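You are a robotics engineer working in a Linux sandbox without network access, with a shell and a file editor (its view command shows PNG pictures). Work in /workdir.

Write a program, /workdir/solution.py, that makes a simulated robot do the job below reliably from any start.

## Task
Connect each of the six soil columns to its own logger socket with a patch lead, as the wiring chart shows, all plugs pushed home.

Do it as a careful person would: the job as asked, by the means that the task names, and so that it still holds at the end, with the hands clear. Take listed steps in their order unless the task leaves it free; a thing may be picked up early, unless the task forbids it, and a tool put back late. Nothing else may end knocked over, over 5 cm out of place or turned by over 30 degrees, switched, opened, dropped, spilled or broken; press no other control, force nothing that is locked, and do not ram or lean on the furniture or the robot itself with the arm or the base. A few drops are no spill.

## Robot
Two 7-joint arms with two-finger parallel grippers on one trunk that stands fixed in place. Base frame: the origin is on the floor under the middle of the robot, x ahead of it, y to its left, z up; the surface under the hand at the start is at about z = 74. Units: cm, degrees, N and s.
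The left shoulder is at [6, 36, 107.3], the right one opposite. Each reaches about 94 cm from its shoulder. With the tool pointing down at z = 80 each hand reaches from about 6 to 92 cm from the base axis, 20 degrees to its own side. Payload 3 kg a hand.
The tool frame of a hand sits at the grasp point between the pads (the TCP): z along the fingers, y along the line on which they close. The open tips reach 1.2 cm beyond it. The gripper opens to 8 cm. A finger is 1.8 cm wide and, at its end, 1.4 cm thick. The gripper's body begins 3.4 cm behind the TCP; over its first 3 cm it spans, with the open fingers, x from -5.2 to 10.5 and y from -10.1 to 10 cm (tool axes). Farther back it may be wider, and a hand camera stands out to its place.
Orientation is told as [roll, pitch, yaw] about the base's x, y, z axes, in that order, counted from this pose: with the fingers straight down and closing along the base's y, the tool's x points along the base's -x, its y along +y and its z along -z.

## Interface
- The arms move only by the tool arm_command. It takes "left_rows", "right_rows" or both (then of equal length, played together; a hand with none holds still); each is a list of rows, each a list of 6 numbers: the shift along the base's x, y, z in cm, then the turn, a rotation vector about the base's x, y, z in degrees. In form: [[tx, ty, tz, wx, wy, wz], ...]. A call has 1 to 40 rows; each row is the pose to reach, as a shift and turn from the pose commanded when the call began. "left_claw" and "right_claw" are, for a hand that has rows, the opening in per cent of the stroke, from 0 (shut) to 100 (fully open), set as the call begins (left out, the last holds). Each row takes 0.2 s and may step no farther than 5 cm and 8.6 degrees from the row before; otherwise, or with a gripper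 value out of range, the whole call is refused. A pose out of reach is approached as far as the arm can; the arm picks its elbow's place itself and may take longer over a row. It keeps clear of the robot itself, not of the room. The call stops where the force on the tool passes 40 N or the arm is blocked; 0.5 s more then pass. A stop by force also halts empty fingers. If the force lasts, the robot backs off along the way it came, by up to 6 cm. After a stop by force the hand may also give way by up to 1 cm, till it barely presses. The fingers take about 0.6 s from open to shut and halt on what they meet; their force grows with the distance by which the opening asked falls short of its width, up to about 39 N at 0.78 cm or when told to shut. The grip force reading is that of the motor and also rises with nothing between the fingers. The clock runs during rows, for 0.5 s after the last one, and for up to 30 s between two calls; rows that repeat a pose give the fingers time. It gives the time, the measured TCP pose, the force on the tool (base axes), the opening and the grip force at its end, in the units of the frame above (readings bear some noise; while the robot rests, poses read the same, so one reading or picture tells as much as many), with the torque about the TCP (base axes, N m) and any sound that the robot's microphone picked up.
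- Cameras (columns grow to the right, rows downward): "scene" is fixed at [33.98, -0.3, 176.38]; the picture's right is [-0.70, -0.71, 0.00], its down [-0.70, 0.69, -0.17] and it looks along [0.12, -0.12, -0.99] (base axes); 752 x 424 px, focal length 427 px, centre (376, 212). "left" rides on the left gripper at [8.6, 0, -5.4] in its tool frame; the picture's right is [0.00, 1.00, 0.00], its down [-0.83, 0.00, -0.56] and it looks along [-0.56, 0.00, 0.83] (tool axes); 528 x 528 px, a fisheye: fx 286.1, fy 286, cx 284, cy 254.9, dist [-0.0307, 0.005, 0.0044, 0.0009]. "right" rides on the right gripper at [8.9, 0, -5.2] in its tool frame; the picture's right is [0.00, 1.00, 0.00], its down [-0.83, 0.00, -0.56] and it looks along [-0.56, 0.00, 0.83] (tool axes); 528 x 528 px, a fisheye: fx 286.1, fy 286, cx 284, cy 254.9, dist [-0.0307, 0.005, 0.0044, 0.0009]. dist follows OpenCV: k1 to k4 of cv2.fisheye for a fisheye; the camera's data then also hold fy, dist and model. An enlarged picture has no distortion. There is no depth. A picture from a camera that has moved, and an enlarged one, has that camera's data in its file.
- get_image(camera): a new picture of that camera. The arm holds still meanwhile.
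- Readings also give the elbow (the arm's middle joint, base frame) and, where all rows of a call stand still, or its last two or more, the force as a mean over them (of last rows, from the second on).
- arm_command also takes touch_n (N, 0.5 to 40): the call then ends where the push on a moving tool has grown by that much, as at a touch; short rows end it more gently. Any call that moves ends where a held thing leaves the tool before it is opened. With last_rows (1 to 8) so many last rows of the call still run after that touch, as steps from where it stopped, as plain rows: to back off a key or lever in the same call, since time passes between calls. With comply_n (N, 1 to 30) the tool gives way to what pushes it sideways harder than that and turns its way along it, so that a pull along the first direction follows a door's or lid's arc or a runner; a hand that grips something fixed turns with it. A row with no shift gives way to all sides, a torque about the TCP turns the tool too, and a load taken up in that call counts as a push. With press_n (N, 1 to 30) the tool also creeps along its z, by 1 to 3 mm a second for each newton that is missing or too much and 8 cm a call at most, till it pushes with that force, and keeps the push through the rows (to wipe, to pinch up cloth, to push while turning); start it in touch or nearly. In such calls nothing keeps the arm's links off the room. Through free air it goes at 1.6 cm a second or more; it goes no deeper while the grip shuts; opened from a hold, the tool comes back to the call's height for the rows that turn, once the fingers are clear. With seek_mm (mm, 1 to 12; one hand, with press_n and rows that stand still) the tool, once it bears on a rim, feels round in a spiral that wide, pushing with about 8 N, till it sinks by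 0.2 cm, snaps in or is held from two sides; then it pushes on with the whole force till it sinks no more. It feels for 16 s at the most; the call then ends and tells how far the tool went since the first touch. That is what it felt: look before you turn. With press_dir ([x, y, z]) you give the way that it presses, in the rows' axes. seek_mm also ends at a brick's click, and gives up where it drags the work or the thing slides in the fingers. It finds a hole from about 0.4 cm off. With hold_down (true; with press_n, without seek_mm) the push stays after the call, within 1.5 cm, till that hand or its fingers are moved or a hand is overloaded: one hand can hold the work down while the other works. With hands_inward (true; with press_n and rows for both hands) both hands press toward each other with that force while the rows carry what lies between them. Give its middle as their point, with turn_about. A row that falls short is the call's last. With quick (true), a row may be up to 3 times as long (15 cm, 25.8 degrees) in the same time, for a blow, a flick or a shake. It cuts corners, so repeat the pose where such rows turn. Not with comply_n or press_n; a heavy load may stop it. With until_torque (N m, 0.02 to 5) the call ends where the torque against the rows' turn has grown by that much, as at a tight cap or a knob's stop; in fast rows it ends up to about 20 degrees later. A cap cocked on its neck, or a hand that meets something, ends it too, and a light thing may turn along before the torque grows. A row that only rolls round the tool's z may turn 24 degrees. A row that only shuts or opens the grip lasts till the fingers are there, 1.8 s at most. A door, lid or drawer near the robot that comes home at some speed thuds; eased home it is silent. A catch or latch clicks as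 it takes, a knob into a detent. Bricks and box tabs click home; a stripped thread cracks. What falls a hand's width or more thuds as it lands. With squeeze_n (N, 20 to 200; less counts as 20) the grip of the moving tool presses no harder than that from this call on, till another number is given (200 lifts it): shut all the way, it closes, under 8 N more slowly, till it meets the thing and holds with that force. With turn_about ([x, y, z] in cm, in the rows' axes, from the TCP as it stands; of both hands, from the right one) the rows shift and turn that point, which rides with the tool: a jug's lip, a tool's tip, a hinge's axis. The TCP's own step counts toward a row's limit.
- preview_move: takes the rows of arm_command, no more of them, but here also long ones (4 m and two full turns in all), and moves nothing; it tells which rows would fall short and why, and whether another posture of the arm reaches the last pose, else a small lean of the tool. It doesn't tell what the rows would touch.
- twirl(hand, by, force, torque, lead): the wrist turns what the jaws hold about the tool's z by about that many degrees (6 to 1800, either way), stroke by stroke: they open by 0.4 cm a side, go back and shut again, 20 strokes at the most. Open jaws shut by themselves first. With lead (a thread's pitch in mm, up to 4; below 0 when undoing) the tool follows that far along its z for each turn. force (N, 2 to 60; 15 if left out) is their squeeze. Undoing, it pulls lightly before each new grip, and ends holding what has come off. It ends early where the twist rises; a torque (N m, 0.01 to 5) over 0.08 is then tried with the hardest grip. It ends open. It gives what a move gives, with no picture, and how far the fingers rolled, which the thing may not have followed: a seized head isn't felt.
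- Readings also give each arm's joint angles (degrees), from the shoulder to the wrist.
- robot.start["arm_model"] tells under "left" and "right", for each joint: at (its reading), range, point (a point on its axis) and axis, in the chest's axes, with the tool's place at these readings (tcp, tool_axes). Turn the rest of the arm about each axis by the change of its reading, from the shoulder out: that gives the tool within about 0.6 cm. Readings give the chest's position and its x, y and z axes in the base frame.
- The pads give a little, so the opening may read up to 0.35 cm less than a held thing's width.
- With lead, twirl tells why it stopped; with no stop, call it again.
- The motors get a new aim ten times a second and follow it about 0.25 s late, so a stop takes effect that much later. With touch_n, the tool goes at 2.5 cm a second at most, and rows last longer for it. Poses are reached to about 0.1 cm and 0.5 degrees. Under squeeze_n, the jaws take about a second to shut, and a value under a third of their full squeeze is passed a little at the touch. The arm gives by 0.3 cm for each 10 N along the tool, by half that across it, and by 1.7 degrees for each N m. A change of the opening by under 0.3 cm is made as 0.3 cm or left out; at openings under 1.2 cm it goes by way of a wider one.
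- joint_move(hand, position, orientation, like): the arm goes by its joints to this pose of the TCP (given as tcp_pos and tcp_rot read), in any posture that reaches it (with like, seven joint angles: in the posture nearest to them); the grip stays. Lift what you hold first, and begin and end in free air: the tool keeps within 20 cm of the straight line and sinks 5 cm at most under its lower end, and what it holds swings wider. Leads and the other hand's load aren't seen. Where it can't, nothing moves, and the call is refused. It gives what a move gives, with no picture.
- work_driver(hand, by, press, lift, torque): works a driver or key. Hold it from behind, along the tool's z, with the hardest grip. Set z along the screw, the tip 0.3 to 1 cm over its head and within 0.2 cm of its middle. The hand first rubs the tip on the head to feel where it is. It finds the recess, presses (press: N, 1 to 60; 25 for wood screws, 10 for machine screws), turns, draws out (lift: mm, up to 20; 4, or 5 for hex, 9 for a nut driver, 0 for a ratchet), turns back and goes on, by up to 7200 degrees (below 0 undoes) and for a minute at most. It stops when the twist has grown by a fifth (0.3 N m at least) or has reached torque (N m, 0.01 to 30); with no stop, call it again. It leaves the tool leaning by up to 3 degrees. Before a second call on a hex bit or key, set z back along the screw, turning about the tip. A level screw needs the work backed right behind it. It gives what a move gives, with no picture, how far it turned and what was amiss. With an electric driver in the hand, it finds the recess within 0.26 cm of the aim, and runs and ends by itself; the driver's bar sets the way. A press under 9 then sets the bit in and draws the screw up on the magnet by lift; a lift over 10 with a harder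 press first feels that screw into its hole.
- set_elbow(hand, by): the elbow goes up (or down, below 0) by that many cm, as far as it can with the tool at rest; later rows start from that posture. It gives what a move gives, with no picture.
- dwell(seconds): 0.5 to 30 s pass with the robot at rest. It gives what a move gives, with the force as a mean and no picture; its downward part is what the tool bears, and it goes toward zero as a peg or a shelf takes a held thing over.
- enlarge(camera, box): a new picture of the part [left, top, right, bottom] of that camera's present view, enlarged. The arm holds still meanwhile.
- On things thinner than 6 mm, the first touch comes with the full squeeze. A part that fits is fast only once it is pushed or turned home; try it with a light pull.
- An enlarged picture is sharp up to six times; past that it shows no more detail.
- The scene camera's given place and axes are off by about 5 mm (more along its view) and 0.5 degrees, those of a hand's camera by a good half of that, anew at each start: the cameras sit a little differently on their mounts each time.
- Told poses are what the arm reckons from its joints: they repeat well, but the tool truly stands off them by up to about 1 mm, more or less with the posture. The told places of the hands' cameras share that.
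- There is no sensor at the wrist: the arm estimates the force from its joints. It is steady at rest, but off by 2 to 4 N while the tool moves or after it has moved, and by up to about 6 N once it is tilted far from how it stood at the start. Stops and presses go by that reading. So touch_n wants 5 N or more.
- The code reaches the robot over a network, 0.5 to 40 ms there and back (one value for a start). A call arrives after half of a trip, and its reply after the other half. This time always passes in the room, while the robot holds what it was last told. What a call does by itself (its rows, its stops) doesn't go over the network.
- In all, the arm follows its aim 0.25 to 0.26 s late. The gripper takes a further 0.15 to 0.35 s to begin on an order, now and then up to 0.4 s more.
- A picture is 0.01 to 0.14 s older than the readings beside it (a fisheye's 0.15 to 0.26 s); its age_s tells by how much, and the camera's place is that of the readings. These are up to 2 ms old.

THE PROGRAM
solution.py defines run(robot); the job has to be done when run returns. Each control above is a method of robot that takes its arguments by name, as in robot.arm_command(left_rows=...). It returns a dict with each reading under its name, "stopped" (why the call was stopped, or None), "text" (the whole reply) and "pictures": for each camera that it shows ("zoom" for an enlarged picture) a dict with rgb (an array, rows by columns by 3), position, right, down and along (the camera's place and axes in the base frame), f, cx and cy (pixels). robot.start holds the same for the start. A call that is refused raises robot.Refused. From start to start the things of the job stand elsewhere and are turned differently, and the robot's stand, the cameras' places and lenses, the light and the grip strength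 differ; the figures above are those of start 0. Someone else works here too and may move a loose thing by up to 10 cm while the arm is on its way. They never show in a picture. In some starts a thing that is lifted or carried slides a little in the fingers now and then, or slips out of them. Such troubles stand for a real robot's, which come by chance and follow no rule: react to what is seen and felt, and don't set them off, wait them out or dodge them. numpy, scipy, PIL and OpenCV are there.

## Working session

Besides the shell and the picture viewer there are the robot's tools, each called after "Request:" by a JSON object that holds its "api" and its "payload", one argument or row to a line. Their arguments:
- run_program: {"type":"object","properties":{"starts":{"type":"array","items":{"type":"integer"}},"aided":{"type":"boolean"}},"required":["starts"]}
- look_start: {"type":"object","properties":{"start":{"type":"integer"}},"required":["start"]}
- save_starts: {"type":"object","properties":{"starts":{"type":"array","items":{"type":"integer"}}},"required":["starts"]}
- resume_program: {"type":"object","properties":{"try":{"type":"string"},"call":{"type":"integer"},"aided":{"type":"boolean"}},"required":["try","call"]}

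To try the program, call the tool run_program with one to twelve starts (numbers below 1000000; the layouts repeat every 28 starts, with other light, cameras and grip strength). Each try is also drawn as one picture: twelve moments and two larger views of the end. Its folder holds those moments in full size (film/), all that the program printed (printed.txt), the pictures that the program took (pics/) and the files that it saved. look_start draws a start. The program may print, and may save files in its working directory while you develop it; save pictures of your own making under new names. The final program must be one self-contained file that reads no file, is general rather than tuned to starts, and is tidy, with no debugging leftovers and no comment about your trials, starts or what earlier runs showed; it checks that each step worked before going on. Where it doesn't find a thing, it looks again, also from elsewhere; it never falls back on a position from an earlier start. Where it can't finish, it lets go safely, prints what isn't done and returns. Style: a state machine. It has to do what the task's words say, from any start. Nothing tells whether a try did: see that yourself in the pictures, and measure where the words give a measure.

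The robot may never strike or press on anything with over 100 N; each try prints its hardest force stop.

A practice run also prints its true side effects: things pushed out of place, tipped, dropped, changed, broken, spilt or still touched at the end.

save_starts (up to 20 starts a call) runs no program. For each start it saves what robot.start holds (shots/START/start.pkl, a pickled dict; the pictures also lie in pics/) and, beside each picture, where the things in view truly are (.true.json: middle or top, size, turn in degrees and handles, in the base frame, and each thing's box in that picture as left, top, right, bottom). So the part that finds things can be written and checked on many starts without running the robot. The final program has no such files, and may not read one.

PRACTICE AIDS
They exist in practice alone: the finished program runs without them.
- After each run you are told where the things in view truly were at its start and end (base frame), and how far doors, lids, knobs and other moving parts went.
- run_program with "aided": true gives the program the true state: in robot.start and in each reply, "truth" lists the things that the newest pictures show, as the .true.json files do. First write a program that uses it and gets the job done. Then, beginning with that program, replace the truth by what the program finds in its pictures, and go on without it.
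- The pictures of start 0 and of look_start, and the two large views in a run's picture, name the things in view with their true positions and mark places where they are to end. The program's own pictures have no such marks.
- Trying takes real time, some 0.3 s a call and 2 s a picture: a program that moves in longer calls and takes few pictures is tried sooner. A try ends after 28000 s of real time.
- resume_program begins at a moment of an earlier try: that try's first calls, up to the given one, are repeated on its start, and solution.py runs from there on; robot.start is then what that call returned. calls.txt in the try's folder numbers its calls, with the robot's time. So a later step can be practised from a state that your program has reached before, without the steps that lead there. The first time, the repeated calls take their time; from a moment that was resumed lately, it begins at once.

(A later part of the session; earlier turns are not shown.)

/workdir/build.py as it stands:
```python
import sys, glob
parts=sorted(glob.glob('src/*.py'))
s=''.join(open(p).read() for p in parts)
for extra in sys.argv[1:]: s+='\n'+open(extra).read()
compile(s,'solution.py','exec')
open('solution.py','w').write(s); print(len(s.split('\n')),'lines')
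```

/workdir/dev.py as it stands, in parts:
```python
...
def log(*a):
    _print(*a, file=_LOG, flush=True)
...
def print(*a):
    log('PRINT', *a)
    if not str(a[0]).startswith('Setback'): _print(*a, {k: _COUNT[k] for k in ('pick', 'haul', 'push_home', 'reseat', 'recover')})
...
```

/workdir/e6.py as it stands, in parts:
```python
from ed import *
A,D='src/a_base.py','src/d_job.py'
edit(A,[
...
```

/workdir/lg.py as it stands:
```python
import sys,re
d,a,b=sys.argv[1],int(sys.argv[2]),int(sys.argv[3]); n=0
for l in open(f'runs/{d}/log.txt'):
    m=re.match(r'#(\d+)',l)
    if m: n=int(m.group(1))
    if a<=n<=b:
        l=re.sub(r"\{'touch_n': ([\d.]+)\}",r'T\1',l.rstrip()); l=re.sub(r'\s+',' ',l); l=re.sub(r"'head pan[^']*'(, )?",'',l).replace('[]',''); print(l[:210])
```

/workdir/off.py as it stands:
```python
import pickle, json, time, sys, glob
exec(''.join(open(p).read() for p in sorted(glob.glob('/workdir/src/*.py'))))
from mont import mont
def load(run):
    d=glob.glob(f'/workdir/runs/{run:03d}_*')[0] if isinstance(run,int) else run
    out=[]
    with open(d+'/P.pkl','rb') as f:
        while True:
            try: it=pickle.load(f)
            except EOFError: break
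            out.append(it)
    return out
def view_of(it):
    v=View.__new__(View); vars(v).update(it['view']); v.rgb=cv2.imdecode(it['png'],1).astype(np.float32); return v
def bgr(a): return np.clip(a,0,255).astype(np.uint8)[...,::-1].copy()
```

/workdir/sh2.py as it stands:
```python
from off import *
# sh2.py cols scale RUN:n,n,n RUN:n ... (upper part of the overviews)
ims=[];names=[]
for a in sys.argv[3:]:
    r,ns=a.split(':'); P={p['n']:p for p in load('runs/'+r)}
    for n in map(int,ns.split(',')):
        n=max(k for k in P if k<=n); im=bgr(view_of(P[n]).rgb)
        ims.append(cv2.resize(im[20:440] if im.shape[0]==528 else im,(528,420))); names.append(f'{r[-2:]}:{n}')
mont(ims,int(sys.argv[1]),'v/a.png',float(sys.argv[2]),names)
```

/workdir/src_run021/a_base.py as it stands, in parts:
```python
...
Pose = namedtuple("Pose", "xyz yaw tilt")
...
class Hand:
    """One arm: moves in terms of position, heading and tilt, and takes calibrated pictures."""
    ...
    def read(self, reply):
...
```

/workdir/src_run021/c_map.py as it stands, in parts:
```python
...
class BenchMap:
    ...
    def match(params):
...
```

```bash
cd /workdir && python3 lg.py 021_start109 102 125; python3 sh2.py 3 1.0 021_start109:104,111,121 021_start106:36,160,390; grep -c thud runs/021_start10[69]/log.txt
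```

```text
#102 t279 l retire<overview<survey n9 -> [58. 2.71 99.96] y0.2 t-15.1 F [-2. 1.9 1.4] gap 2.31
#103 straighten l [71, 33, -50, 94, 30, 81, 13] -> [28, 24, 3, 95, 7, 75, 28]
#104 pic l overview<survey
 loose_plugs (([48.87, -3.96, 74.6], -115.00, 0.84, 0.00), ([45.27, -2.27, 74.6], -116.00, 0.83, 0.00))
 is_covered True
 is_covered False
 is_hemmed_in True
== haul red socket 6 plug ([-26.7, 4.8, 0.6], -116.00, 0.83)
 is_hemmed_in True
 choose_cable_grip (left, ([48.64, 21.01, 75.18], 14.21, 0.00), 2.66, ([48.64, 21.01, 74.6], 49.21, 29.90), -93.73, True)
 choose_laying (([50.99, -9.05, 104.0], 3.12, 0.00), ([57.64, 16.09, 76.58], 3.12, 0.00))
#105 t285 l locate_cable<haul n10 gap>2.7 -> [45.22 23.97 92.07] y14.1 t0.2 F [0.2 1.7 2.1] gap 2.69
#106 t290 l locate_cable<haul n5 T10.0 gap>2.7 -> [45.23 23.95 83.13] y14.1 t0.2 F [-2.1 2.6 2. ] gap 2.69
#107 pic l close_map<locate_cable<haul
#108 t292 l locate_cable<haul n7 gap>2.7 -> [48.68 20.98 92.02] y14.6 t-0.1 F [-0.8 1.4 3.4] gap 2.69
#109 t296 l locate_cable<haul n5 T10.0 gap>2.7 -> [48.58 20.98 83.2 ] y14.1 t-0.1 F [-0.5 1.1 2.2] gap 2.69
#110 pic l close_map<locate_cable<haul
 locate_cable [48.72, 20.92, 74.65]
#111 t299 l grasp<haul n4 T10.0 -> [48.74 21.03 78.18] y14.1 t-0.1 F [-0.7 0.5 2.1] gap 2.69
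#112 t301 l grasp<haul n8 T7.0 -> [48.73 20.81 75.62] y14.1 t-0.1 F [-0.9 1.3 3.3] gap 2.69
#113 t303 l grasp<haul n7 T7.0 -> [48.74 21. 75.26] y14.5 t0.3 F [-2. 1.8 4.5] gap 2.69
#114 t305 l set_gap<grasp<haul n6 gap>0.0 -> [48.74 21.01 75.27] y14.5 t0.3 F [-0.9 1.5 3. ] gap 0.28
#115 t330 l haul n18 T10.0 -> [ 51. -9.11 103.93] y2.8 t-0.3 F [-0.9 1.1 1.6] gap 0.28
#116 t346 l haul n12 T10.0 -> [57.63 16.12 76.62] y3.3 t0.1 F [0.1 1. 1.4] gap 0.28
#117 t349 l set_gap<let_go<haul n6 gap>8.0 -> [57.63 16.11 76.63] y3.3 t0.1 F [0. 0.9 1.5] gap 7.98
#118 t353 l hover<let_go<haul n5 T10.0 -> [57.58 16.12 86.08] y3.3 t0.1 F [-0.8 2.1 1.2] gap 7.98
#119 pic l snagged_finger<let_go<haul
 snagged_finger 0
== survey red socket 6 plug ([-26.7, 4.8, 0.6], -116.00, 0.83)
#120 t356 l retire<overview<survey n12 -> [ 58.04 -9.06 100.07] y0.1 t-15.1 F [0.9 3.4 0.9] gap 7.98 ['heard: thud, thud']
#121 pic l overview<survey
 loose_plugs ()
#122 t361 l retire<park<use n20 -> [ 40.01 50.06 107.97] y0.2 t0.1 F [-2. 1.9 2.3] gap 7.98
#123 t364 r retire<overview<survey n13 -> [ 58.12 -20.99 99.98] y0.1 t-14.9 F [0.2 0.1 0.7] gap 8.01
#124 pic r overview<survey
 loose_plugs ()
#125 t367 r retire<overview<survey n11 -> [ 57.84 5.98 100.02] y0.1 t-14.9 F [-0.4 -0.5 0.5] gap 8.01
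runs/021_start106/log.txt:0
runs/021_start109/log.txt:1
```

View /workdir/v/a.png

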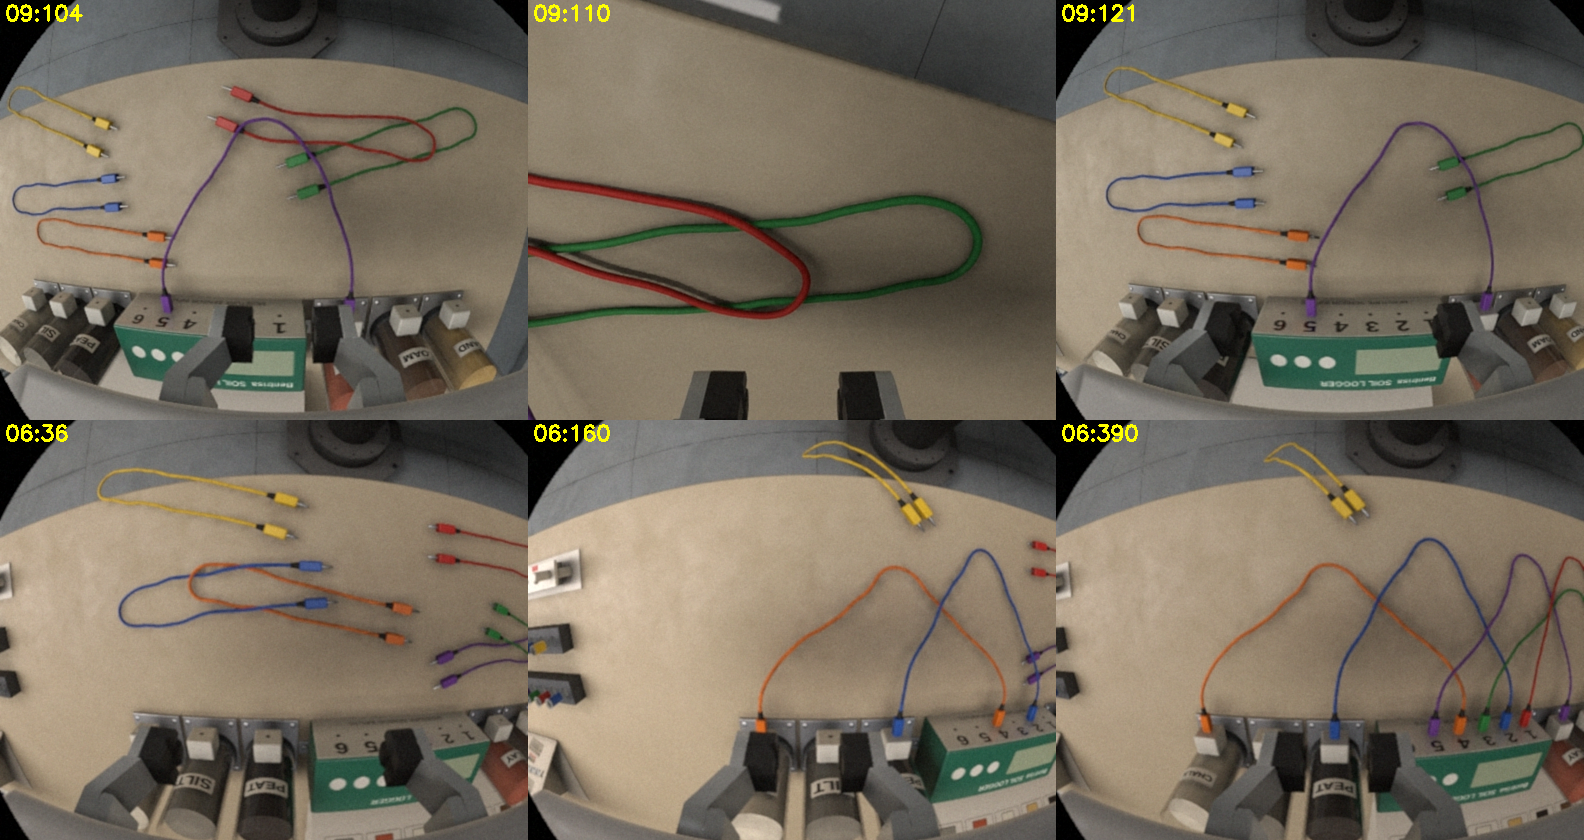

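```bash
cd /workdir && python3 sh2.py 3 1.0 021_start106:20,36,85,111,134,160; ls runs/021_start109/film; sed -n '110,122p' runs/021_start109/calls.txt; python3 lg.py 021_start106 177 190
```

```text
00_0s.png
01_40s.png
02_82s.png
03_150s.png
04_224s.png
05_330s.png
06_411s.png
07_583s.png
08_809s.png
09_1019s.png
10_1196s.png
11_1341s.png
110 296.1 s enlarge
111 299.2 s arm_command
112 301.3 s arm_command
113 303.3 s arm_command
114 305.4 s arm_command
115 329.9 s arm_command
116 345.9 s arm_command
117 348.6 s arm_command
118 353.4 s arm_command
119 353.4 s get_image
120 356.4 s arm_command
121 356.4 s get_image
122 361.1 s arm_command
#177 pic r overview<survey
 loose_plugs (([45.09, -24.21, 74.6], 42.00, 0.62, 0.00), ([44.09, -22.81, 74.6], 43.00, 0.58, 0.00))
 is_covered True
 is_covered True
== haul yellow socket 10 plug None
 is_hemmed_in False
 choose_cable_grip (right, ([42.15, -26.9, 75.18], 58.93, 0.00), 1.40, ([42.15, -26.9, 74.6], 58.93, 4.70), 58.93, False)
 choose_laying (([54.73, -15.11, 82.7], 75.04, 0.00), ([53.52, -19.65, 76.58], 75.04, 0.00))
#178 t409 r locate_cable<haul n12 gap>1.4 -> [ 38.29 -24.61 92.02] y58.8 t-0.0 F [ 0.2 1.2 -1.3] gap 1.39
#179 t413 r locate_cable<haul n5 T10.0 gap>1.4 -> [ 38.3 -24.56 83.11] y58.8 t-0.0 F [-0.6 0.3 0.5] gap 1.39
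#180 pic r close_map<locate_cable<haul
#181 t416 r locate_cable<haul n7 gap>1.4 -> [ 42.14 -26.97 92.02] y58.8 t-0.0 F [-0.2 1.4 0.3] gap 1.39
#182 t420 r locate_cable<haul n5 T10.0 gap>1.4 -> [ 42.17 -26.91 83.22] y59.3 t-0.0 F [0.1 1.7 0.7] gap 1.39
#183 pic r close_map<locate_cable<haul
 locate_cable [41.99, -26.78, 74.2]
#184 t423 r grasp<haul n4 T10.0 -> [ 42. -26.71 78.22] y58.9 t-0.0 F [0.5 0.3 0.8] gap 1.39
#185 t425 r grasp<haul n8 T7.0 -> [ 41.97 -26.79 75.62] y58.9 t-0.0 F [-0.5 0.9 2.2] gap 1.39
#186 t427 r grasp<haul n7 T7.0 -> [ 42.01 -26.81 75.58] y58.9 t-0.0 F [-1. 1.1 3.5] gap 1.39 stopped in row 5 (right hand): the force on the tool changed by as muc
!! SETBACK the fingers met something on the way down
PRINT Setback: the fingers met something on the way down
== recover yellow socket 10 plug None
#187 t428 r hover<let_go<recover n3 T10.0 -> [ 41.97 -26.8 76.56] y58.9 t-0.0 F [-0.5 0.8 -1.1] gap 1.39
#188 t430 r set_gap<let_go<recover n6 gap>8.0 -> [ 41.97 -26.8 76.55] y58.9 t-0.0 F [-0.5 0.8 -1.2] gap 7.97
#189 t435 r hover<let_go<recover n5 T10.0 -> [ 41.98 -26.82 86.13] y58.9 t-0.0 F [-0.7 0. -1. ] gap 7.97
#190 pic r snagged_finger<let_go<recover
 snagged_finger 0
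== survey purple socket 8 plug None
```

View /workdir/v/a.png

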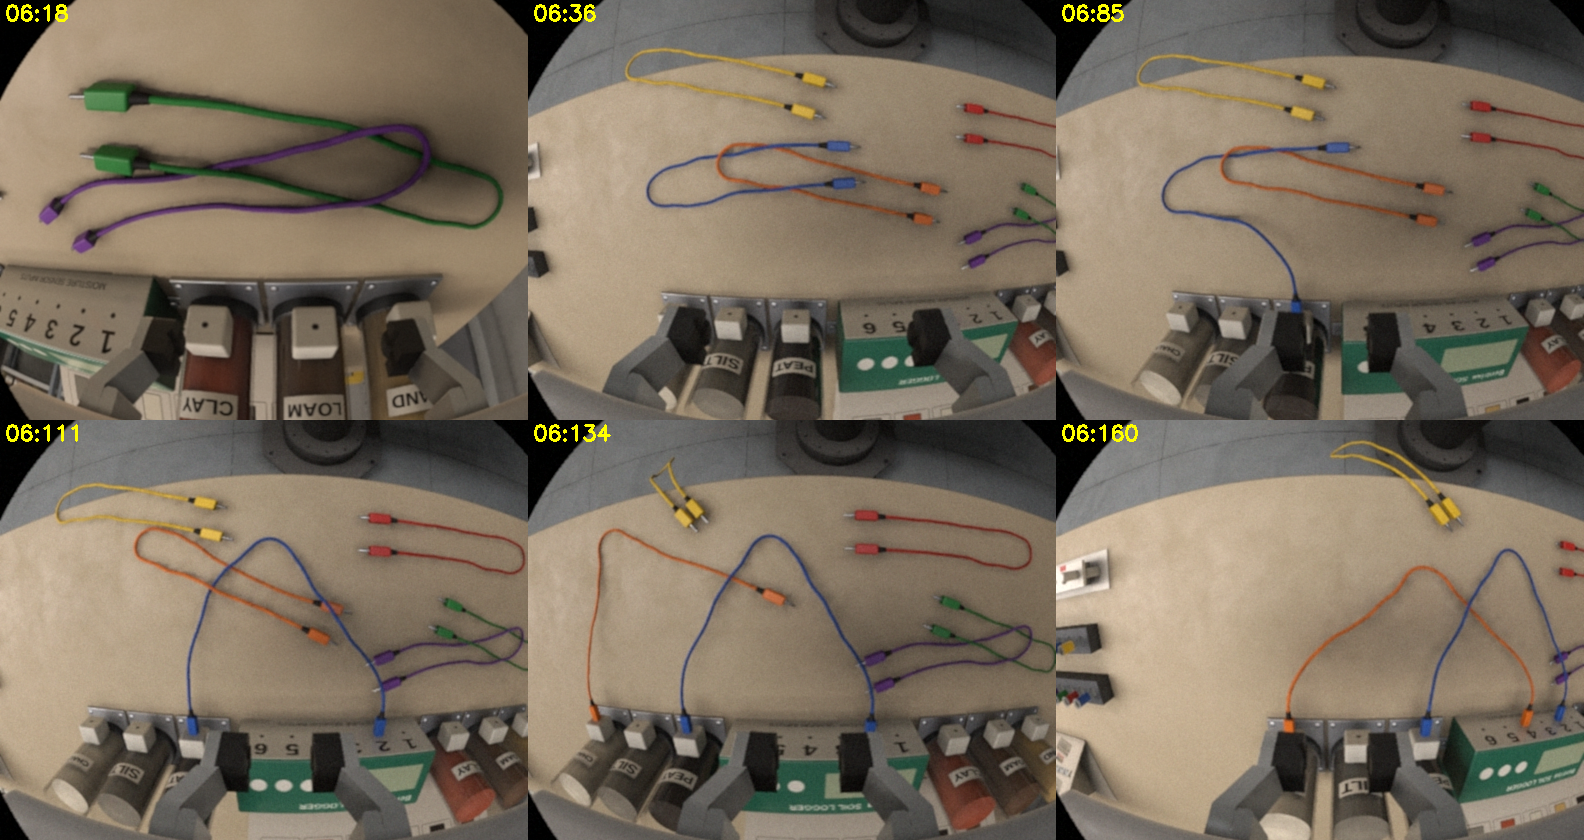

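```bash
cd /workdir && cat > solution.py <<'EOF'
def run(robot):
    robot.enlarge(camera="scene", box=[150, 60, 510, 380])
    robot.get_image(camera="right")
    robot.get_image(camera="left")
EOF
```

```text
(no output)
```

Request:
{"api": "resume_program", "payload": {
  "try": "021_start109",
  "call": 115
}}

```text
start 109: the program ran to its end; ended at 330 s after 3 calls; force stops 0; side effects: wj red lead is still touched; picture: runs/022_start109/film.png
truly, at the start (base frame, cm): red patch lead middle [49.7, 10.8, 74.5]; red jack plug middle [45.2, -2.4, 74.6], turned 50.0 degrees; red jack plug middle [48.8, -4.1, 74.6], turned 80.0 degrees; yellow patch lead middle [42.2, -35.3, 74.1]; yellow jack plug middle [46.9, -21.3, 74.6], turned -27.0 degrees; yellow jack plug middle [50.5, -23.1, 74.6], turned -23.0 degrees; green patch lead middle [50.1, 18.4, 74.3]; green jack plug middle [53.4, 4.0, 74.6], turned 112.0 degrees; green jack plug middle [57.1, 5.4, 74.6], turned 158.0 degrees; blue patch lead middle [56.5, -35.3, 74.3]; blue jack plug middle [54.5, -20.7, 74.6], turned 81.0 degrees; blue jack plug middle [58.5, -20.7, 74.6], turned 93.0 degrees; purple patch lead middle [60.8, 12.9, 74.3]; purple jack plug middle [66.5, -0.8, 74.6], turned 151.0 degrees; purple jack plug middle [69.9, 1.3, 74.6], turned 95.0 degrees; orange patch lead middle [63.2, -28.8, 74.3]
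truly, at the end (base frame, cm): red patch lead middle [50.2, -8.2, 92.7]; red jack plug middle [46.3, -8.4, 80.9], turned -89.0 degrees; red jack plug middle [50.4, -5.0, 76.3], turned -95.0 degrees; yellow patch lead middle [42.2, -35.3, 74.1]; yellow jack plug middle [46.9, -21.3, 74.6], turned -27.0 degrees; yellow jack plug middle [50.5, -23.1, 74.6], turned -23.0 degrees; green patch lead middle [50.1, 18.4, 74.3]; green jack plug middle [53.4, 4.0, 74.6], turned 90.0 degrees; green jack plug middle [57.1, 5.4, 74.6], turned 126.0 degrees; blue patch lead middle [56.5, -35.3, 74.3]; blue jack plug middle [54.5, -20.7, 74.6], turned 81.0 degrees; blue jack plug middle [58.5, -20.7, 74.6], turned 93.0 degrees; purple patch lead middle [57.6, -0.1, 76.1]; purple jack plug middle [70.9, -12.6, 78.5], turned -111.0 degrees; purple jack plug middle [70.9, 11.0, 78.5], turned -103.0 degrees; orange patch lead middle [63.2, -28.8, 74.3]
```

Request:
{"api": "resume_program", "payload": {
  "try": "021_start109",
  "call": 116
}}

```text
start 109: the program ran to its end; ended at 346 s after 3 calls; force stops 0; side effects: wj red lead is still touched; picture: runs/023_start109/film.png
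truly, at the start (base frame, cm): red patch lead middle [49.7, 10.8, 74.5]; red jack plug middle [45.2, -2.4, 74.6], turned 50.0 degrees; red jack plug middle [48.8, -4.1, 74.6], turned 80.0 degrees; yellow patch lead middle [42.2, -35.3, 74.1]; yellow jack plug middle [46.9, -21.3, 74.6], turned -27.0 degrees; yellow jack plug middle [50.5, -23.1, 74.6], turned -23.0 degrees; green patch lead middle [50.1, 18.4, 74.3]; green jack plug middle [53.4, 4.0, 74.6], turned 112.0 degrees; green jack plug middle [57.1, 5.4, 74.6], turned 158.0 degrees; blue patch lead middle [56.5, -35.3, 74.3]; blue jack plug middle [54.5, -20.7, 74.6], turned 81.0 degrees; blue jack plug middle [58.5, -20.7, 74.6], turned 93.0 degrees; purple patch lead middle [60.8, 12.9, 74.3]; purple jack plug middle [66.5, -0.8, 74.6], turned 151.0 degrees; purple jack plug middle [69.9, 1.3, 74.6], turned 95.0 degrees; orange patch lead middle [63.2, -28.8, 74.3]
truly, at the end (base frame, cm): red patch lead middle [52.7, 7.4, 75.5]; red jack plug middle [38.1, 3.1, 72.6], turned 169.0 degrees; red jack plug middle [48.5, -8.4, 74.6], turned -111.0 degrees; yellow patch lead middle [42.2, -35.3, 74.1]; yellow jack plug middle [46.9, -21.3, 74.6], turned -27.0 degrees; yellow jack plug middle [50.5, -23.1, 74.6], turned -23.0 degrees; green patch lead middle [50.1, 18.4, 74.3]; green jack plug middle [53.4, 4.0, 74.6], turned 39.0 degrees; green jack plug middle [57.1, 5.4, 74.6], turned 126.0 degrees; blue patch lead middle [56.5, -35.3, 74.3]; blue jack plug middle [54.5, -20.7, 74.6], turned 81.0 degrees; blue jack plug middle [58.5, -20.7, 74.6], turned 93.0 degrees; purple patch lead middle [57.7, -0.1, 76.0]; purple jack plug middle [70.9, -12.6, 78.5], turned -112.0 degrees; purple jack plug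 middle [70.9, 11.0, 78.5], turned -104.0 degrees; orange patch lead middle [63.2, -28.8, 74.3]
```

```bash
cd /workdir && python3 build.py dev.py && ls runs/022_start109/pics runs/023_start109/pics && python3 - <<'EOF'
import cv2,glob,numpy as np
rows=[]
for r in ('022','023'):
    fs=[f for f in sorted(glob.glob(f'runs/{r}_start109/pics/*.png'))][-3:]
    print(fs)
    rows.append(np.hstack([cv2.resize(cv2.imread(f),(528,480)) for f in fs]))
cv2.imwrite('v/a.png',np.vstack(rows))
EOF
```

```text
1536 lines
runs/022_start109/pics:
147_zoom.json
147_zoom.png
148_right.json
148_right.png
149_left.json
149_left.png

runs/023_start109/pics:
149_zoom.json
149_zoom.png
150_right.json
150_right.png
151_left.json
151_left.png
['runs/022_start109/pics/147_zoom.png', 'runs/022_start109/pics/148_right.png', 'runs/022_start109/pics/149_left.png']
['runs/023_start109/pics/149_zoom.png', 'runs/023_start109/pics/150_right.png', 'runs/023_start109/pics/151_left.png']
```

View /workdir/v/a.png

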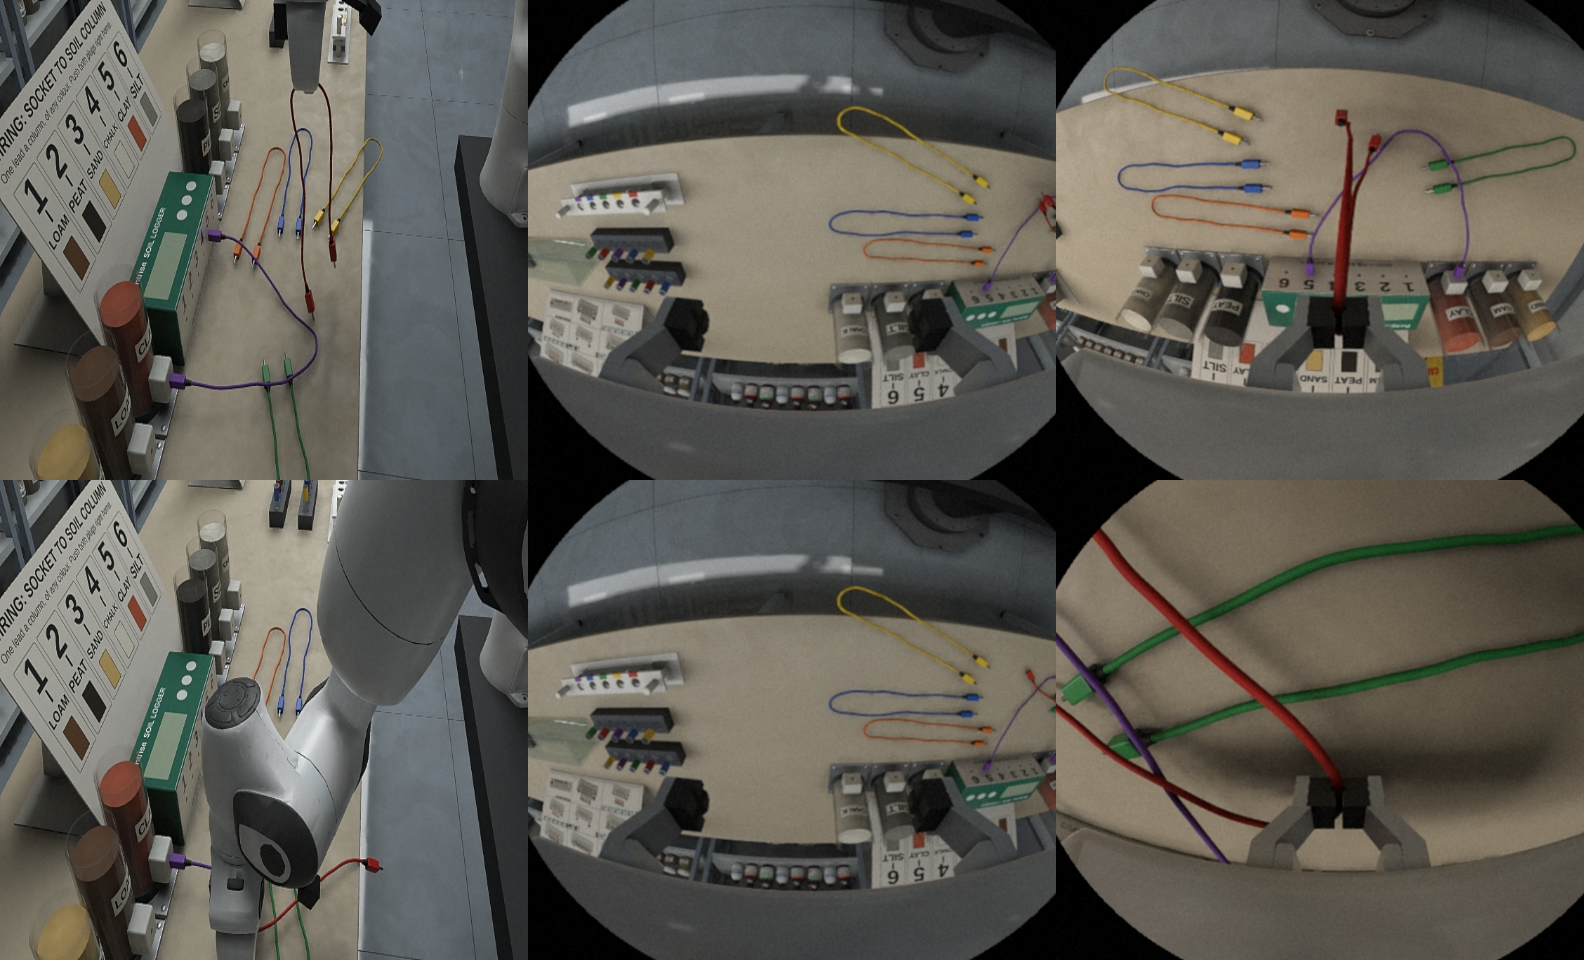

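```bash
cd /workdir && cat > t41.py <<'EOF'
import re,glob,numpy as np,sys
wrap=lambda a:(a+180)%360-180
num=lambda s:[float(x) for x in re.findall(r'-?\d+\.?\d*',s)]
R=[]
for d in sorted(glob.glob('runs/01[5-9]_*')+glob.glob('runs/02*')):
    try: L=open(d+'/log.txt').read().split('\n')
    except: continue
    x0=None
    for l in L:
        if 'press_dir' in l and x0 is None: pass
    # rig front from a pick line and its loose plug
    last=None
    for i,l in enumerate(L):
        if 'loose_plugs' in l: last=num(l)
        m=re.match(r'== pick \w+ socket \d+ plug (.*)',l)
        if m and last:
            p=num(m[1])
            for k in range(0,len(last),6):
                if abs(last[k+3]-p[3])<0.01 and abs(last[k+4]-p[4])<0.01 and x0 is None: x0=last[k]-p[0]
    for i,l in enumerate(L):
        if 'choose_laying' not in l: continue
        g=num(L[i-1]); lay=num(l)
        if 'choose_cable_grip' not in L[i-1]: continue
        gyaw,syaw,ln,trail=g[3],g[9],g[10],g[11]
        if ln<20 or lay[2]<103: continue
        after=None
        for l2 in L[i+1:]:
            if l2.startswith('!!'): break
            if l2.startswith(('== pick','== haul')): break
            if 'loose_plugs' in l2:
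                q=num(l2)
                if after is None or len(q)>len(after): after=q
        if not after or len(after)<12: continue
        s,e=np.array(lay[0:2]),np.array(lay[5:7]); way=np.degrees(np.arctan2(*(s-e)[::-1]))
        P=np.array([after[0:2],after[6:8]]); ang=wrap(np.degrees(np.arctan2(*(P-e).T[::-1]))-way); dist=np.linalg.norm(P-e,axis=1)
        skew=wrap(2*(gyaw-syaw))/2
        tip=wrap(2*(trail-syaw-90))/2      # how far the legs are from square to the cable at the spot
        hand=wrap(2*(trail-gyaw-90))/2
        R.append((d[5:],skew,tip,hand,ln,ang.mean(),np.ptp(ang),dist.min(),dist.max(),(P[:,0]-x0).min(),(P[:,0]-x0).max(),s[0]-x0,e[0]-x0))
A=np.array([r[1:] for r in R]); print(len(A))
names='skew tip hand L dev spread dmin dmax umin umax su eu'.split()
for k,n in enumerate(names): print(n.ljust(7),np.percentile(A[:,k],[0,2,10,50,90,98,100]).round(1))
X=np.c_[A[:,0],A[:,1],np.ones(len(A))]; c=np.linalg.lstsq(X,A[:,4],rcond=None)[0]; print('dev ~ skew, tip',c.round(2),'rms',A[:,4].std().round(1),(A[:,4]-X@c).std().round(1))
for r in sorted(R,key=lambda r:r[9])[:14]: print(r[0],np.round(r[1:],0))
print()
for r in sorted(R,key=lambda r:-abs(r[1]))[:25]: print(r[0],np.round(r[1:],0))
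EOF
python3 t41.py
```

```text
Traceback (most recent call last):
  File "/workdir/t41.py", line 24, in <module>
    gyaw,syaw,ln,trail=g[3],g[9],g[10],g[11]
                            ~^^^
IndexError: list index out of range
```

```bash
cd /workdir && sed -i "s/        if 'choose_cable_grip' not in L\[i-1\]: continue/        if 'choose_cable_grip' not in L[i-1]: continue/; s/        g=num(L\[i-1\]); lay=num(l)/        g=num(L[i-1]); lay=num(l)\n        if len(g)!=12: continue/" t41.py && python3 t41.py
```

```text
Traceback (most recent call last):
  File "/workdir/t41.py", line 19, in <module>
    if abs(last[k+3]-p[3])<0.01 and abs(last[k+4]-p[4])<0.01 and x0 is None: x0=last[k]-p[0]
           ~~~~^^^^^
IndexError: list index out of range
```

```bash
cd /workdir && sed -i "s/for k in range(0,len(last),6):/for k in range(0,len(last)-5,6):/; s/01\[5-9\]/01[6-9]/" t41.py && python3 t41.py
```

```text
131
skew    [-20.   0.   0.   0.   0.  20.  20.]
tip     [-76.8 -47.2 -10.9  -0.6  10.5  32.5  53. ]
hand    [-76.8 -47.2 -10.9  -0.9   8.7  31.4  44.2]
L       [25.1 25.5 26.3 26.9 27.5 29.9 29.9]
dev     [-53.7  -6.1  -4.3   0.    5.4  12.6  18.9]
spread  [  5.8   6.2  12.2  18.3  23.9  31.5 124.6]
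dmin    [13.9 18.7 22.6 24.6 25.3 25.6 34. ]
dmax    [21.9 23.5 24.4 25.4 26.  28.7 61.1]
umin    [-60.2 -28.1 -26.8 -24.  -21.9 -19.2 -16.4]
umax    [-25.4 -21.5 -19.6 -16.5 -13.9 -12.2  -8.7]
su      [-23.5 -22.3 -22.3 -21.  -19.7 -18.5 -17. ]
eu      [-22.4 -22.2 -21.1 -14.4 -11.8  -8.   -7.9]
dev ~ skew, tip [ 0.2  -0.03 -0.1 ] rms 6.7 6.6
016_start48 [  0.  44.  44.  25. -54. 125.  25.  61. -60. -17. -21. -14.]
019_start81 [ 20.  12.  -8.  27. -24.  52.  14.  24. -32. -20. -21. -21.]
018_start71 [  0. -76. -76.  30.   7.  21.  23.  24. -28. -20. -21. -21.]
018_start76 [  0.   6.   6.  27.   6.  22.  25.  26. -28. -19. -21. -14.]
019_start81 [  0.  -8.  -8.  27.  -5.  22.  25.  26. -28. -18. -21. -14.]
018_start66 [  0.   2.   2.  27.   3.  25.  25.  25. -28. -17. -21. -21.]
019_start87 [  0.   5.   5.  27.  -0.  30.  25.  26. -28. -14. -21. -21.]
018_start74 [  0.  -6.  -6.  27.  -3.  18.  25.  25. -27. -20. -22. -22.]
019_start88 [  0.  13.  13.  28.   7.  21.  24.  25. -27. -18. -20. -20.]
020_start93 [  0.  30.  30.  28.  -0.  28.  25.  26. -27. -15. -21. -21.]
021_start112 [  0.   9.   9.  28.  12.   6.  25.  26. -27. -25. -22.  -9.]
021_start108 [  0.   4.   4.  27.   1.  21.  23.  25. -27. -19. -23. -10.]
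020_start92 [  0. -11. -11.  26.   4.  18.  24.  26. -27. -20. -22. -16.]
018_start73 [  0.  -2.  -2.  26.   1.  25.  24.  25. -27. -16. -21. -21.]

018_start66 [-20. -22.  -2.  26.  -3.  20.  25.  26. -26. -18. -21. -14.]
018_start75 [ 20.  12.  -8.  26.   8.   7.  25.  27. -26. -24. -22.  -9.]
018_start77 [ 20.  32.  12.  28.   3.  18.  24.  25. -24. -17. -20. -13.]
019_start81 [ 20.  12.  -8.  27. -24.  52.  14.  24. -32. -20. -21. -21.]
020_start98 [ 20.  27.   7.  29.   5.  12.  23.  25. -23. -20. -21.  -8.]
021_start103 [-20. -34. -14.  29.  -6.  10.  23.  25. -21. -17. -22.  -9.]
021_start103 [ 20.  53.  33.  30.  19.  17.  26.  27. -16.  -9. -21. -21.]
016_start48 [  0.  44.  44.  25. -54. 125.  25.  61. -60. -17. -21. -14.]
017_start54 [  0.   5.   5.  27.   2.  23.  23.  25. -25. -16. -20. -20.]
017_start55 [  0.   3.   3.  27.  -2.  24.  26.  26. -24. -13. -20. -13.]
017_start56 [  0.   0.   0.  26.   2.   6.  26.  26. -23. -20. -21.  -8.]
017_start57 [  0.  -4.  -4.  27.  -1.  22.  25.  25. -25. -16. -21. -14.]
017_start58 [  0.   4.   4.  28.  -1.  14.  22.  24. -23. -17. -21. -14.]
017_start58 [  0.  -9.  -9.  28.   7.  25.  24.  26. -23. -12. -21. -21.]
017_start59 [  0.  -1.  -1.  27.   1.  15.  25.  25. -24. -18. -21. -14.]
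017_start59 [  0.  -0.  -0.  26.   1.  23.  25.  26. -26. -16. -21. -14.]
017_start60 [  0.  -1.  -1.  27.  -3.  21.  24.  25. -24. -15. -21. -14.]
017_start60 [  0.   1.   1.  27.   1.  24.  22.  25. -25. -15. -20. -20.]
017_start60 [  0.   6.   6.  26.  -5.  18.  24.  26. -23. -15. -21. -21.]
017_start62 [  0.  -4.  -4.  27.  -0.  21.  25.  25. -26. -16. -21. -21.]
017_start62 [  0.  -5.  -5.  28.  -5.  13.  25.  25. -26. -20. -21. -21.]
017_start63 [  0.   1.   1.  27.  -2.  17.  24.  25. -22. -15. -20. -13.]
017_start63 [  0.  -9.  -9.  27.  -4.  14.  24.  25. -21. -15. -20. -13.]
017_start63 [  0.  -1.  -1.  27.   4.  23.  25.  25. -23. -14. -20. -20.]
017_start64 [  0. -20. -20.  28.  -3.  11.  25.  26. -22. -17. -19. -12.]
```

```bash
cd /workdir && python3 lg.py 019_start81 95 110; python3 sh2.py 3 1.0 019_start81:95,99,110
```

```text
#95 pic l overview<survey
 loose_plugs (([48.93, -4.17, 74.6], -115.00, 0.82, 0.00), ([45.23, -2.57, 74.6], -104.00, 0.82, 0.00))
 is_covered False
 is_covered False
 is_hemmed_in True
== haul red socket 6 plug ([-21.6, 0.4, 0.6], -71.00, 0.85)
 is_hemmed_in True
 choose_cable_grip (left, ([48.92, 21.56, 75.18], 4.00, 0.00), 2.06, ([48.92, 21.56, 74.6], -16.00, 26.90), -94.21)
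 choose_laying (([51.03, -7.12, 104.0], 8.22, 0.00), ([51.03, 18.88, 76.58], 8.22, 0.00))
#96 t239 l locate_cable<haul n11 gap>2.1 -> [47.71 17.31 83.13] y4.1 t-0.3 F [-0.5 0.8 1. ] gap 2.01
#97 pic l close_map<locate_cable<haul
#98 t242 l locate_cable<haul n10 gap>2.1 -> [48.93 21.52 83.21] y4.1 t0.1 F [-0.2 -0.5 2. ] gap 2.01
#99 pic l close_map<locate_cable<haul
 locate_cable [48.94, 21.85, 74.35]
#100 t243 l grasp<haul n4 -> [48.88 21.83 78.22] y4.1 t0.1 F [-1.8 -0.8 1.8] gap 2.01
#101 t246 l grasp<haul n8 T7.0 -> [48.96 21.87 75.59] y3.7 t-0.0 F [-1.8 1.4 1.3] gap 2.01
#102 t247 l grasp<haul n6 T7.0 -> [48.98 21.83 75.24] y4.2 t-0.2 F [-0.3 1.9 3.7] gap 2.01
#103 t249 l set_gap<grasp<haul n6 gap>0.0 -> [48.95 21.82 75.24] y4.2 t-0.1 F [-1.4 0.9 2.3] gap 0.24
#104 t273 l haul n18 T10.0 -> [ 51.07 -7.1 103.98] y7.8 t-0.0 F [-1.2 1.5 -0.1] gap 0.24
#105 t289 l haul n12 T10.0 -> [51.01 18.91 76.58] y8.3 t-0.0 F [-2. 0.3 0.5] gap 0.24
#106 t292 l set_gap<let_go<haul n6 gap>8.0 -> [51.01 18.9 76.58] y8.3 t-0.0 F [-2. 0.3 0.5] gap 8.01
#107 t296 l hover<let_go<haul n5 T10.0 -> [51.01 18.92 86.17] y8.3 t-0.0 F [ 0.1 -0.1 -0.1] gap 8.01
#108 pic l snagged_finger<let_go<haul
 snagged_finger 0
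== survey red socket 6 plug ([-21.6, 0.4, 0.6], -71.00, 0.85)
#109 t300 l retire<overview<survey n13 -> [ 57.94 -7.15 100. ] y0.1 t-14.8 F [-1.6 1.4 0.1] gap 8.01
#110 pic l overview<survey
 loose_plugs (([51.83, -5.42, 74.6], -113.00, 0.83, 0.00), ([40.33, 10.08, 74.6], 172.00, 0.66, 0.00))
 is_covered False
 is_covered False
== pick red socket 6 plug ([-20.2, 1.7, 0.6], -113.00, 0.83)
```

View /workdir/v/a.png

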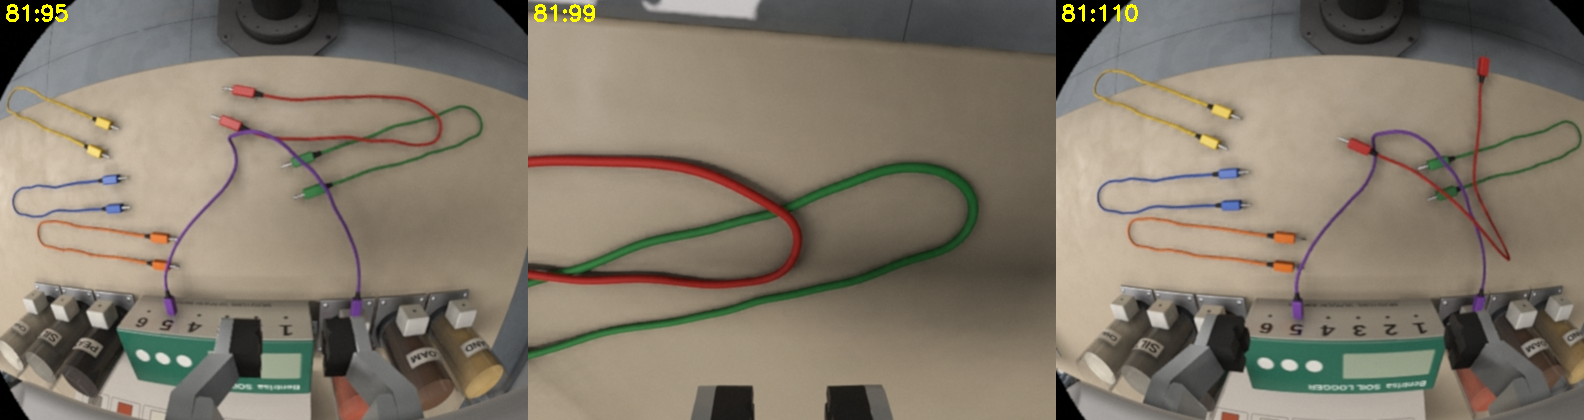

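```bash
cd /workdir && cat > x1.py <<'EOF'
import sys
code=open('src/a_base.py').read()+'''
def run(robot):
    hand = Hand(robot, "left")
    P = lambda x, y, z, yaw=hand.yaw: Pose(np.array([x, y, z], float), yaw, 0.0)
    %s
    robot.enlarge(camera="scene", box=[150, 60, 510, 380])
''' % sys.argv[1].replace(';','\n   ')
open('solution.py','w').write(code)
EOF
python3 x1.py "hand.move(P(49,-17,104), touch_n=10); hand.move(P(57.6,16.1,76.58), touch_n=10)"
```

```text
(no output)
```

Request:
{"api": "resume_program", "payload": {
  "try": "021_start109",
  "call": 115
}}

```text
start 109: the program ran to its end; ended at 352 s after 3 calls; force stops 0; side effects: wj red lead is still touched; picture: runs/024_start109/film.png
truly, at the start (base frame, cm): red patch lead middle [49.7, 10.8, 74.5]; red jack plug middle [45.2, -2.4, 74.6], turned 50.0 degrees; red jack plug middle [48.8, -4.1, 74.6], turned 80.0 degrees; yellow patch lead middle [42.2, -35.3, 74.1]; yellow jack plug middle [46.9, -21.3, 74.6], turned -27.0 degrees; yellow jack plug middle [50.5, -23.1, 74.6], turned -23.0 degrees; green patch lead middle [50.1, 18.4, 74.3]; green jack plug middle [53.4, 4.0, 74.6], turned 112.0 degrees; green jack plug middle [57.1, 5.4, 74.6], turned 158.0 degrees; blue patch lead middle [56.5, -35.3, 74.3]; blue jack plug middle [54.5, -20.7, 74.6], turned 81.0 degrees; blue jack plug middle [58.5, -20.7, 74.6], turned 93.0 degrees; purple patch lead middle [60.8, 12.9, 74.3]; purple jack plug middle [66.5, -0.8, 74.6], turned 151.0 degrees; purple jack plug middle [69.9, 1.3, 74.6], turned 95.0 degrees; orange patch lead middle [63.2, -28.8, 74.3]
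truly, at the end (base frame, cm): red patch lead middle [54.5, 6.2, 75.6]; red jack plug middle [45.7, -4.1, 74.7], turned -128.0 degrees; red jack plug middle [51.2, -9.6, 74.6], turned -101.0 degrees; yellow patch lead middle [42.2, -35.3, 74.1]; yellow jack plug middle [46.9, -21.3, 74.6], turned -27.0 degrees; yellow jack plug middle [50.5, -23.1, 74.6], turned -23.0 degrees; green patch lead middle [50.1, 18.4, 74.3]; green jack plug middle [53.4, 4.0, 74.6], turned 119.0 degrees; green jack plug middle [57.1, 5.4, 74.6], turned 126.0 degrees; blue patch lead middle [56.5, -35.3, 74.3]; blue jack plug middle [54.5, -20.7, 74.6], turned 81.0 degrees; blue jack plug middle [58.5, -20.7, 74.6], turned 93.0 degrees; purple patch lead middle [57.7, 0.0, 75.9]; purple jack plug middle [70.9, -12.6, 78.5], turned -111.0 degrees; purple jack plug middle [70.9, 11.0, 78.5], turned -104.0 degrees; orange patch lead middle [63.2, -28.8, 74.3]
```

```bash
cd /workdir && python3 x1.py "hand.move(P(51,-15,104), touch_n=10); hand.move(P(51.03,18.88,76.58), touch_n=10); hand.set_gap(8.0); hand.hover(11.0)"
```

```text
(no output)
```

Request:
{"api": "resume_program", "payload": {
  "try": "019_start81",
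  "call": 104
}}

```text
start 81: the program ran to its end; ended at 303 s after 5 calls; force stops 0; side effects: none; picture: runs/025_start81/film.png
truly, at the start (base frame, cm): red patch lead middle [49.7, 10.8, 74.5]; red jack plug middle [45.2, -2.4, 74.6], turned 50.0 degrees; red jack plug middle [48.8, -4.1, 74.6], turned 80.0 degrees; yellow patch lead middle [42.2, -35.3, 74.1]; yellow jack plug middle [46.9, -21.3, 74.6], turned -27.0 degrees; yellow jack plug middle [50.5, -23.1, 74.6], turned -23.0 degrees; green patch lead middle [50.1, 18.4, 74.3]; green jack plug middle [53.4, 4.0, 74.6], turned 112.0 degrees; green jack plug middle [57.1, 5.4, 74.6], turned 158.0 degrees; blue patch lead middle [56.5, -35.3, 74.3]; blue jack plug middle [54.5, -20.7, 74.6], turned 81.0 degrees; blue jack plug middle [58.5, -20.7, 74.6], turned 93.0 degrees; purple patch lead middle [60.8, 12.9, 74.3]; purple jack plug middle [66.5, -0.8, 74.6], turned 151.0 degrees; purple jack plug middle [69.9, 1.3, 74.6], turned 95.0 degrees; orange patch lead middle [63.2, -28.8, 74.3]
truly, at the end (base frame, cm): red patch lead middle [51.7, 8.1, 74.8]; red jack plug middle [47.9, -6.2, 74.6], turned 80.0 degrees; red jack plug middle [54.1, -6.2, 74.7], turned -110.0 degrees; yellow patch lead middle [42.2, -35.3, 74.1]; yellow jack plug middle [46.9, -21.3, 74.6], turned -27.0 degrees; yellow jack plug middle [50.5, -23.1, 74.6], turned -23.0 degrees; green patch lead middle [50.3, 18.5, 74.3]; green jack plug middle [53.4, 4.0, 74.6], turned -46.0 degrees; green jack plug middle [57.1, 5.4, 74.6], turned 84.0 degrees; blue patch lead middle [56.5, -35.3, 74.3]; blue jack plug middle [54.5, -20.7, 74.6], turned 81.0 degrees; blue jack plug middle [58.5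, -20.7, 74.6], turned 93.0 degrees; purple patch lead middle [58.1, 0.0, 76.7]; purple jack plug middle [70.8, -12.6, 78.5], turned -90.0 degrees; purple jack plug middle [70.9, 11.0, 78.5], turned -97.0 degrees; orange patch lead middle [63.2, -28.8, 74.3]
```

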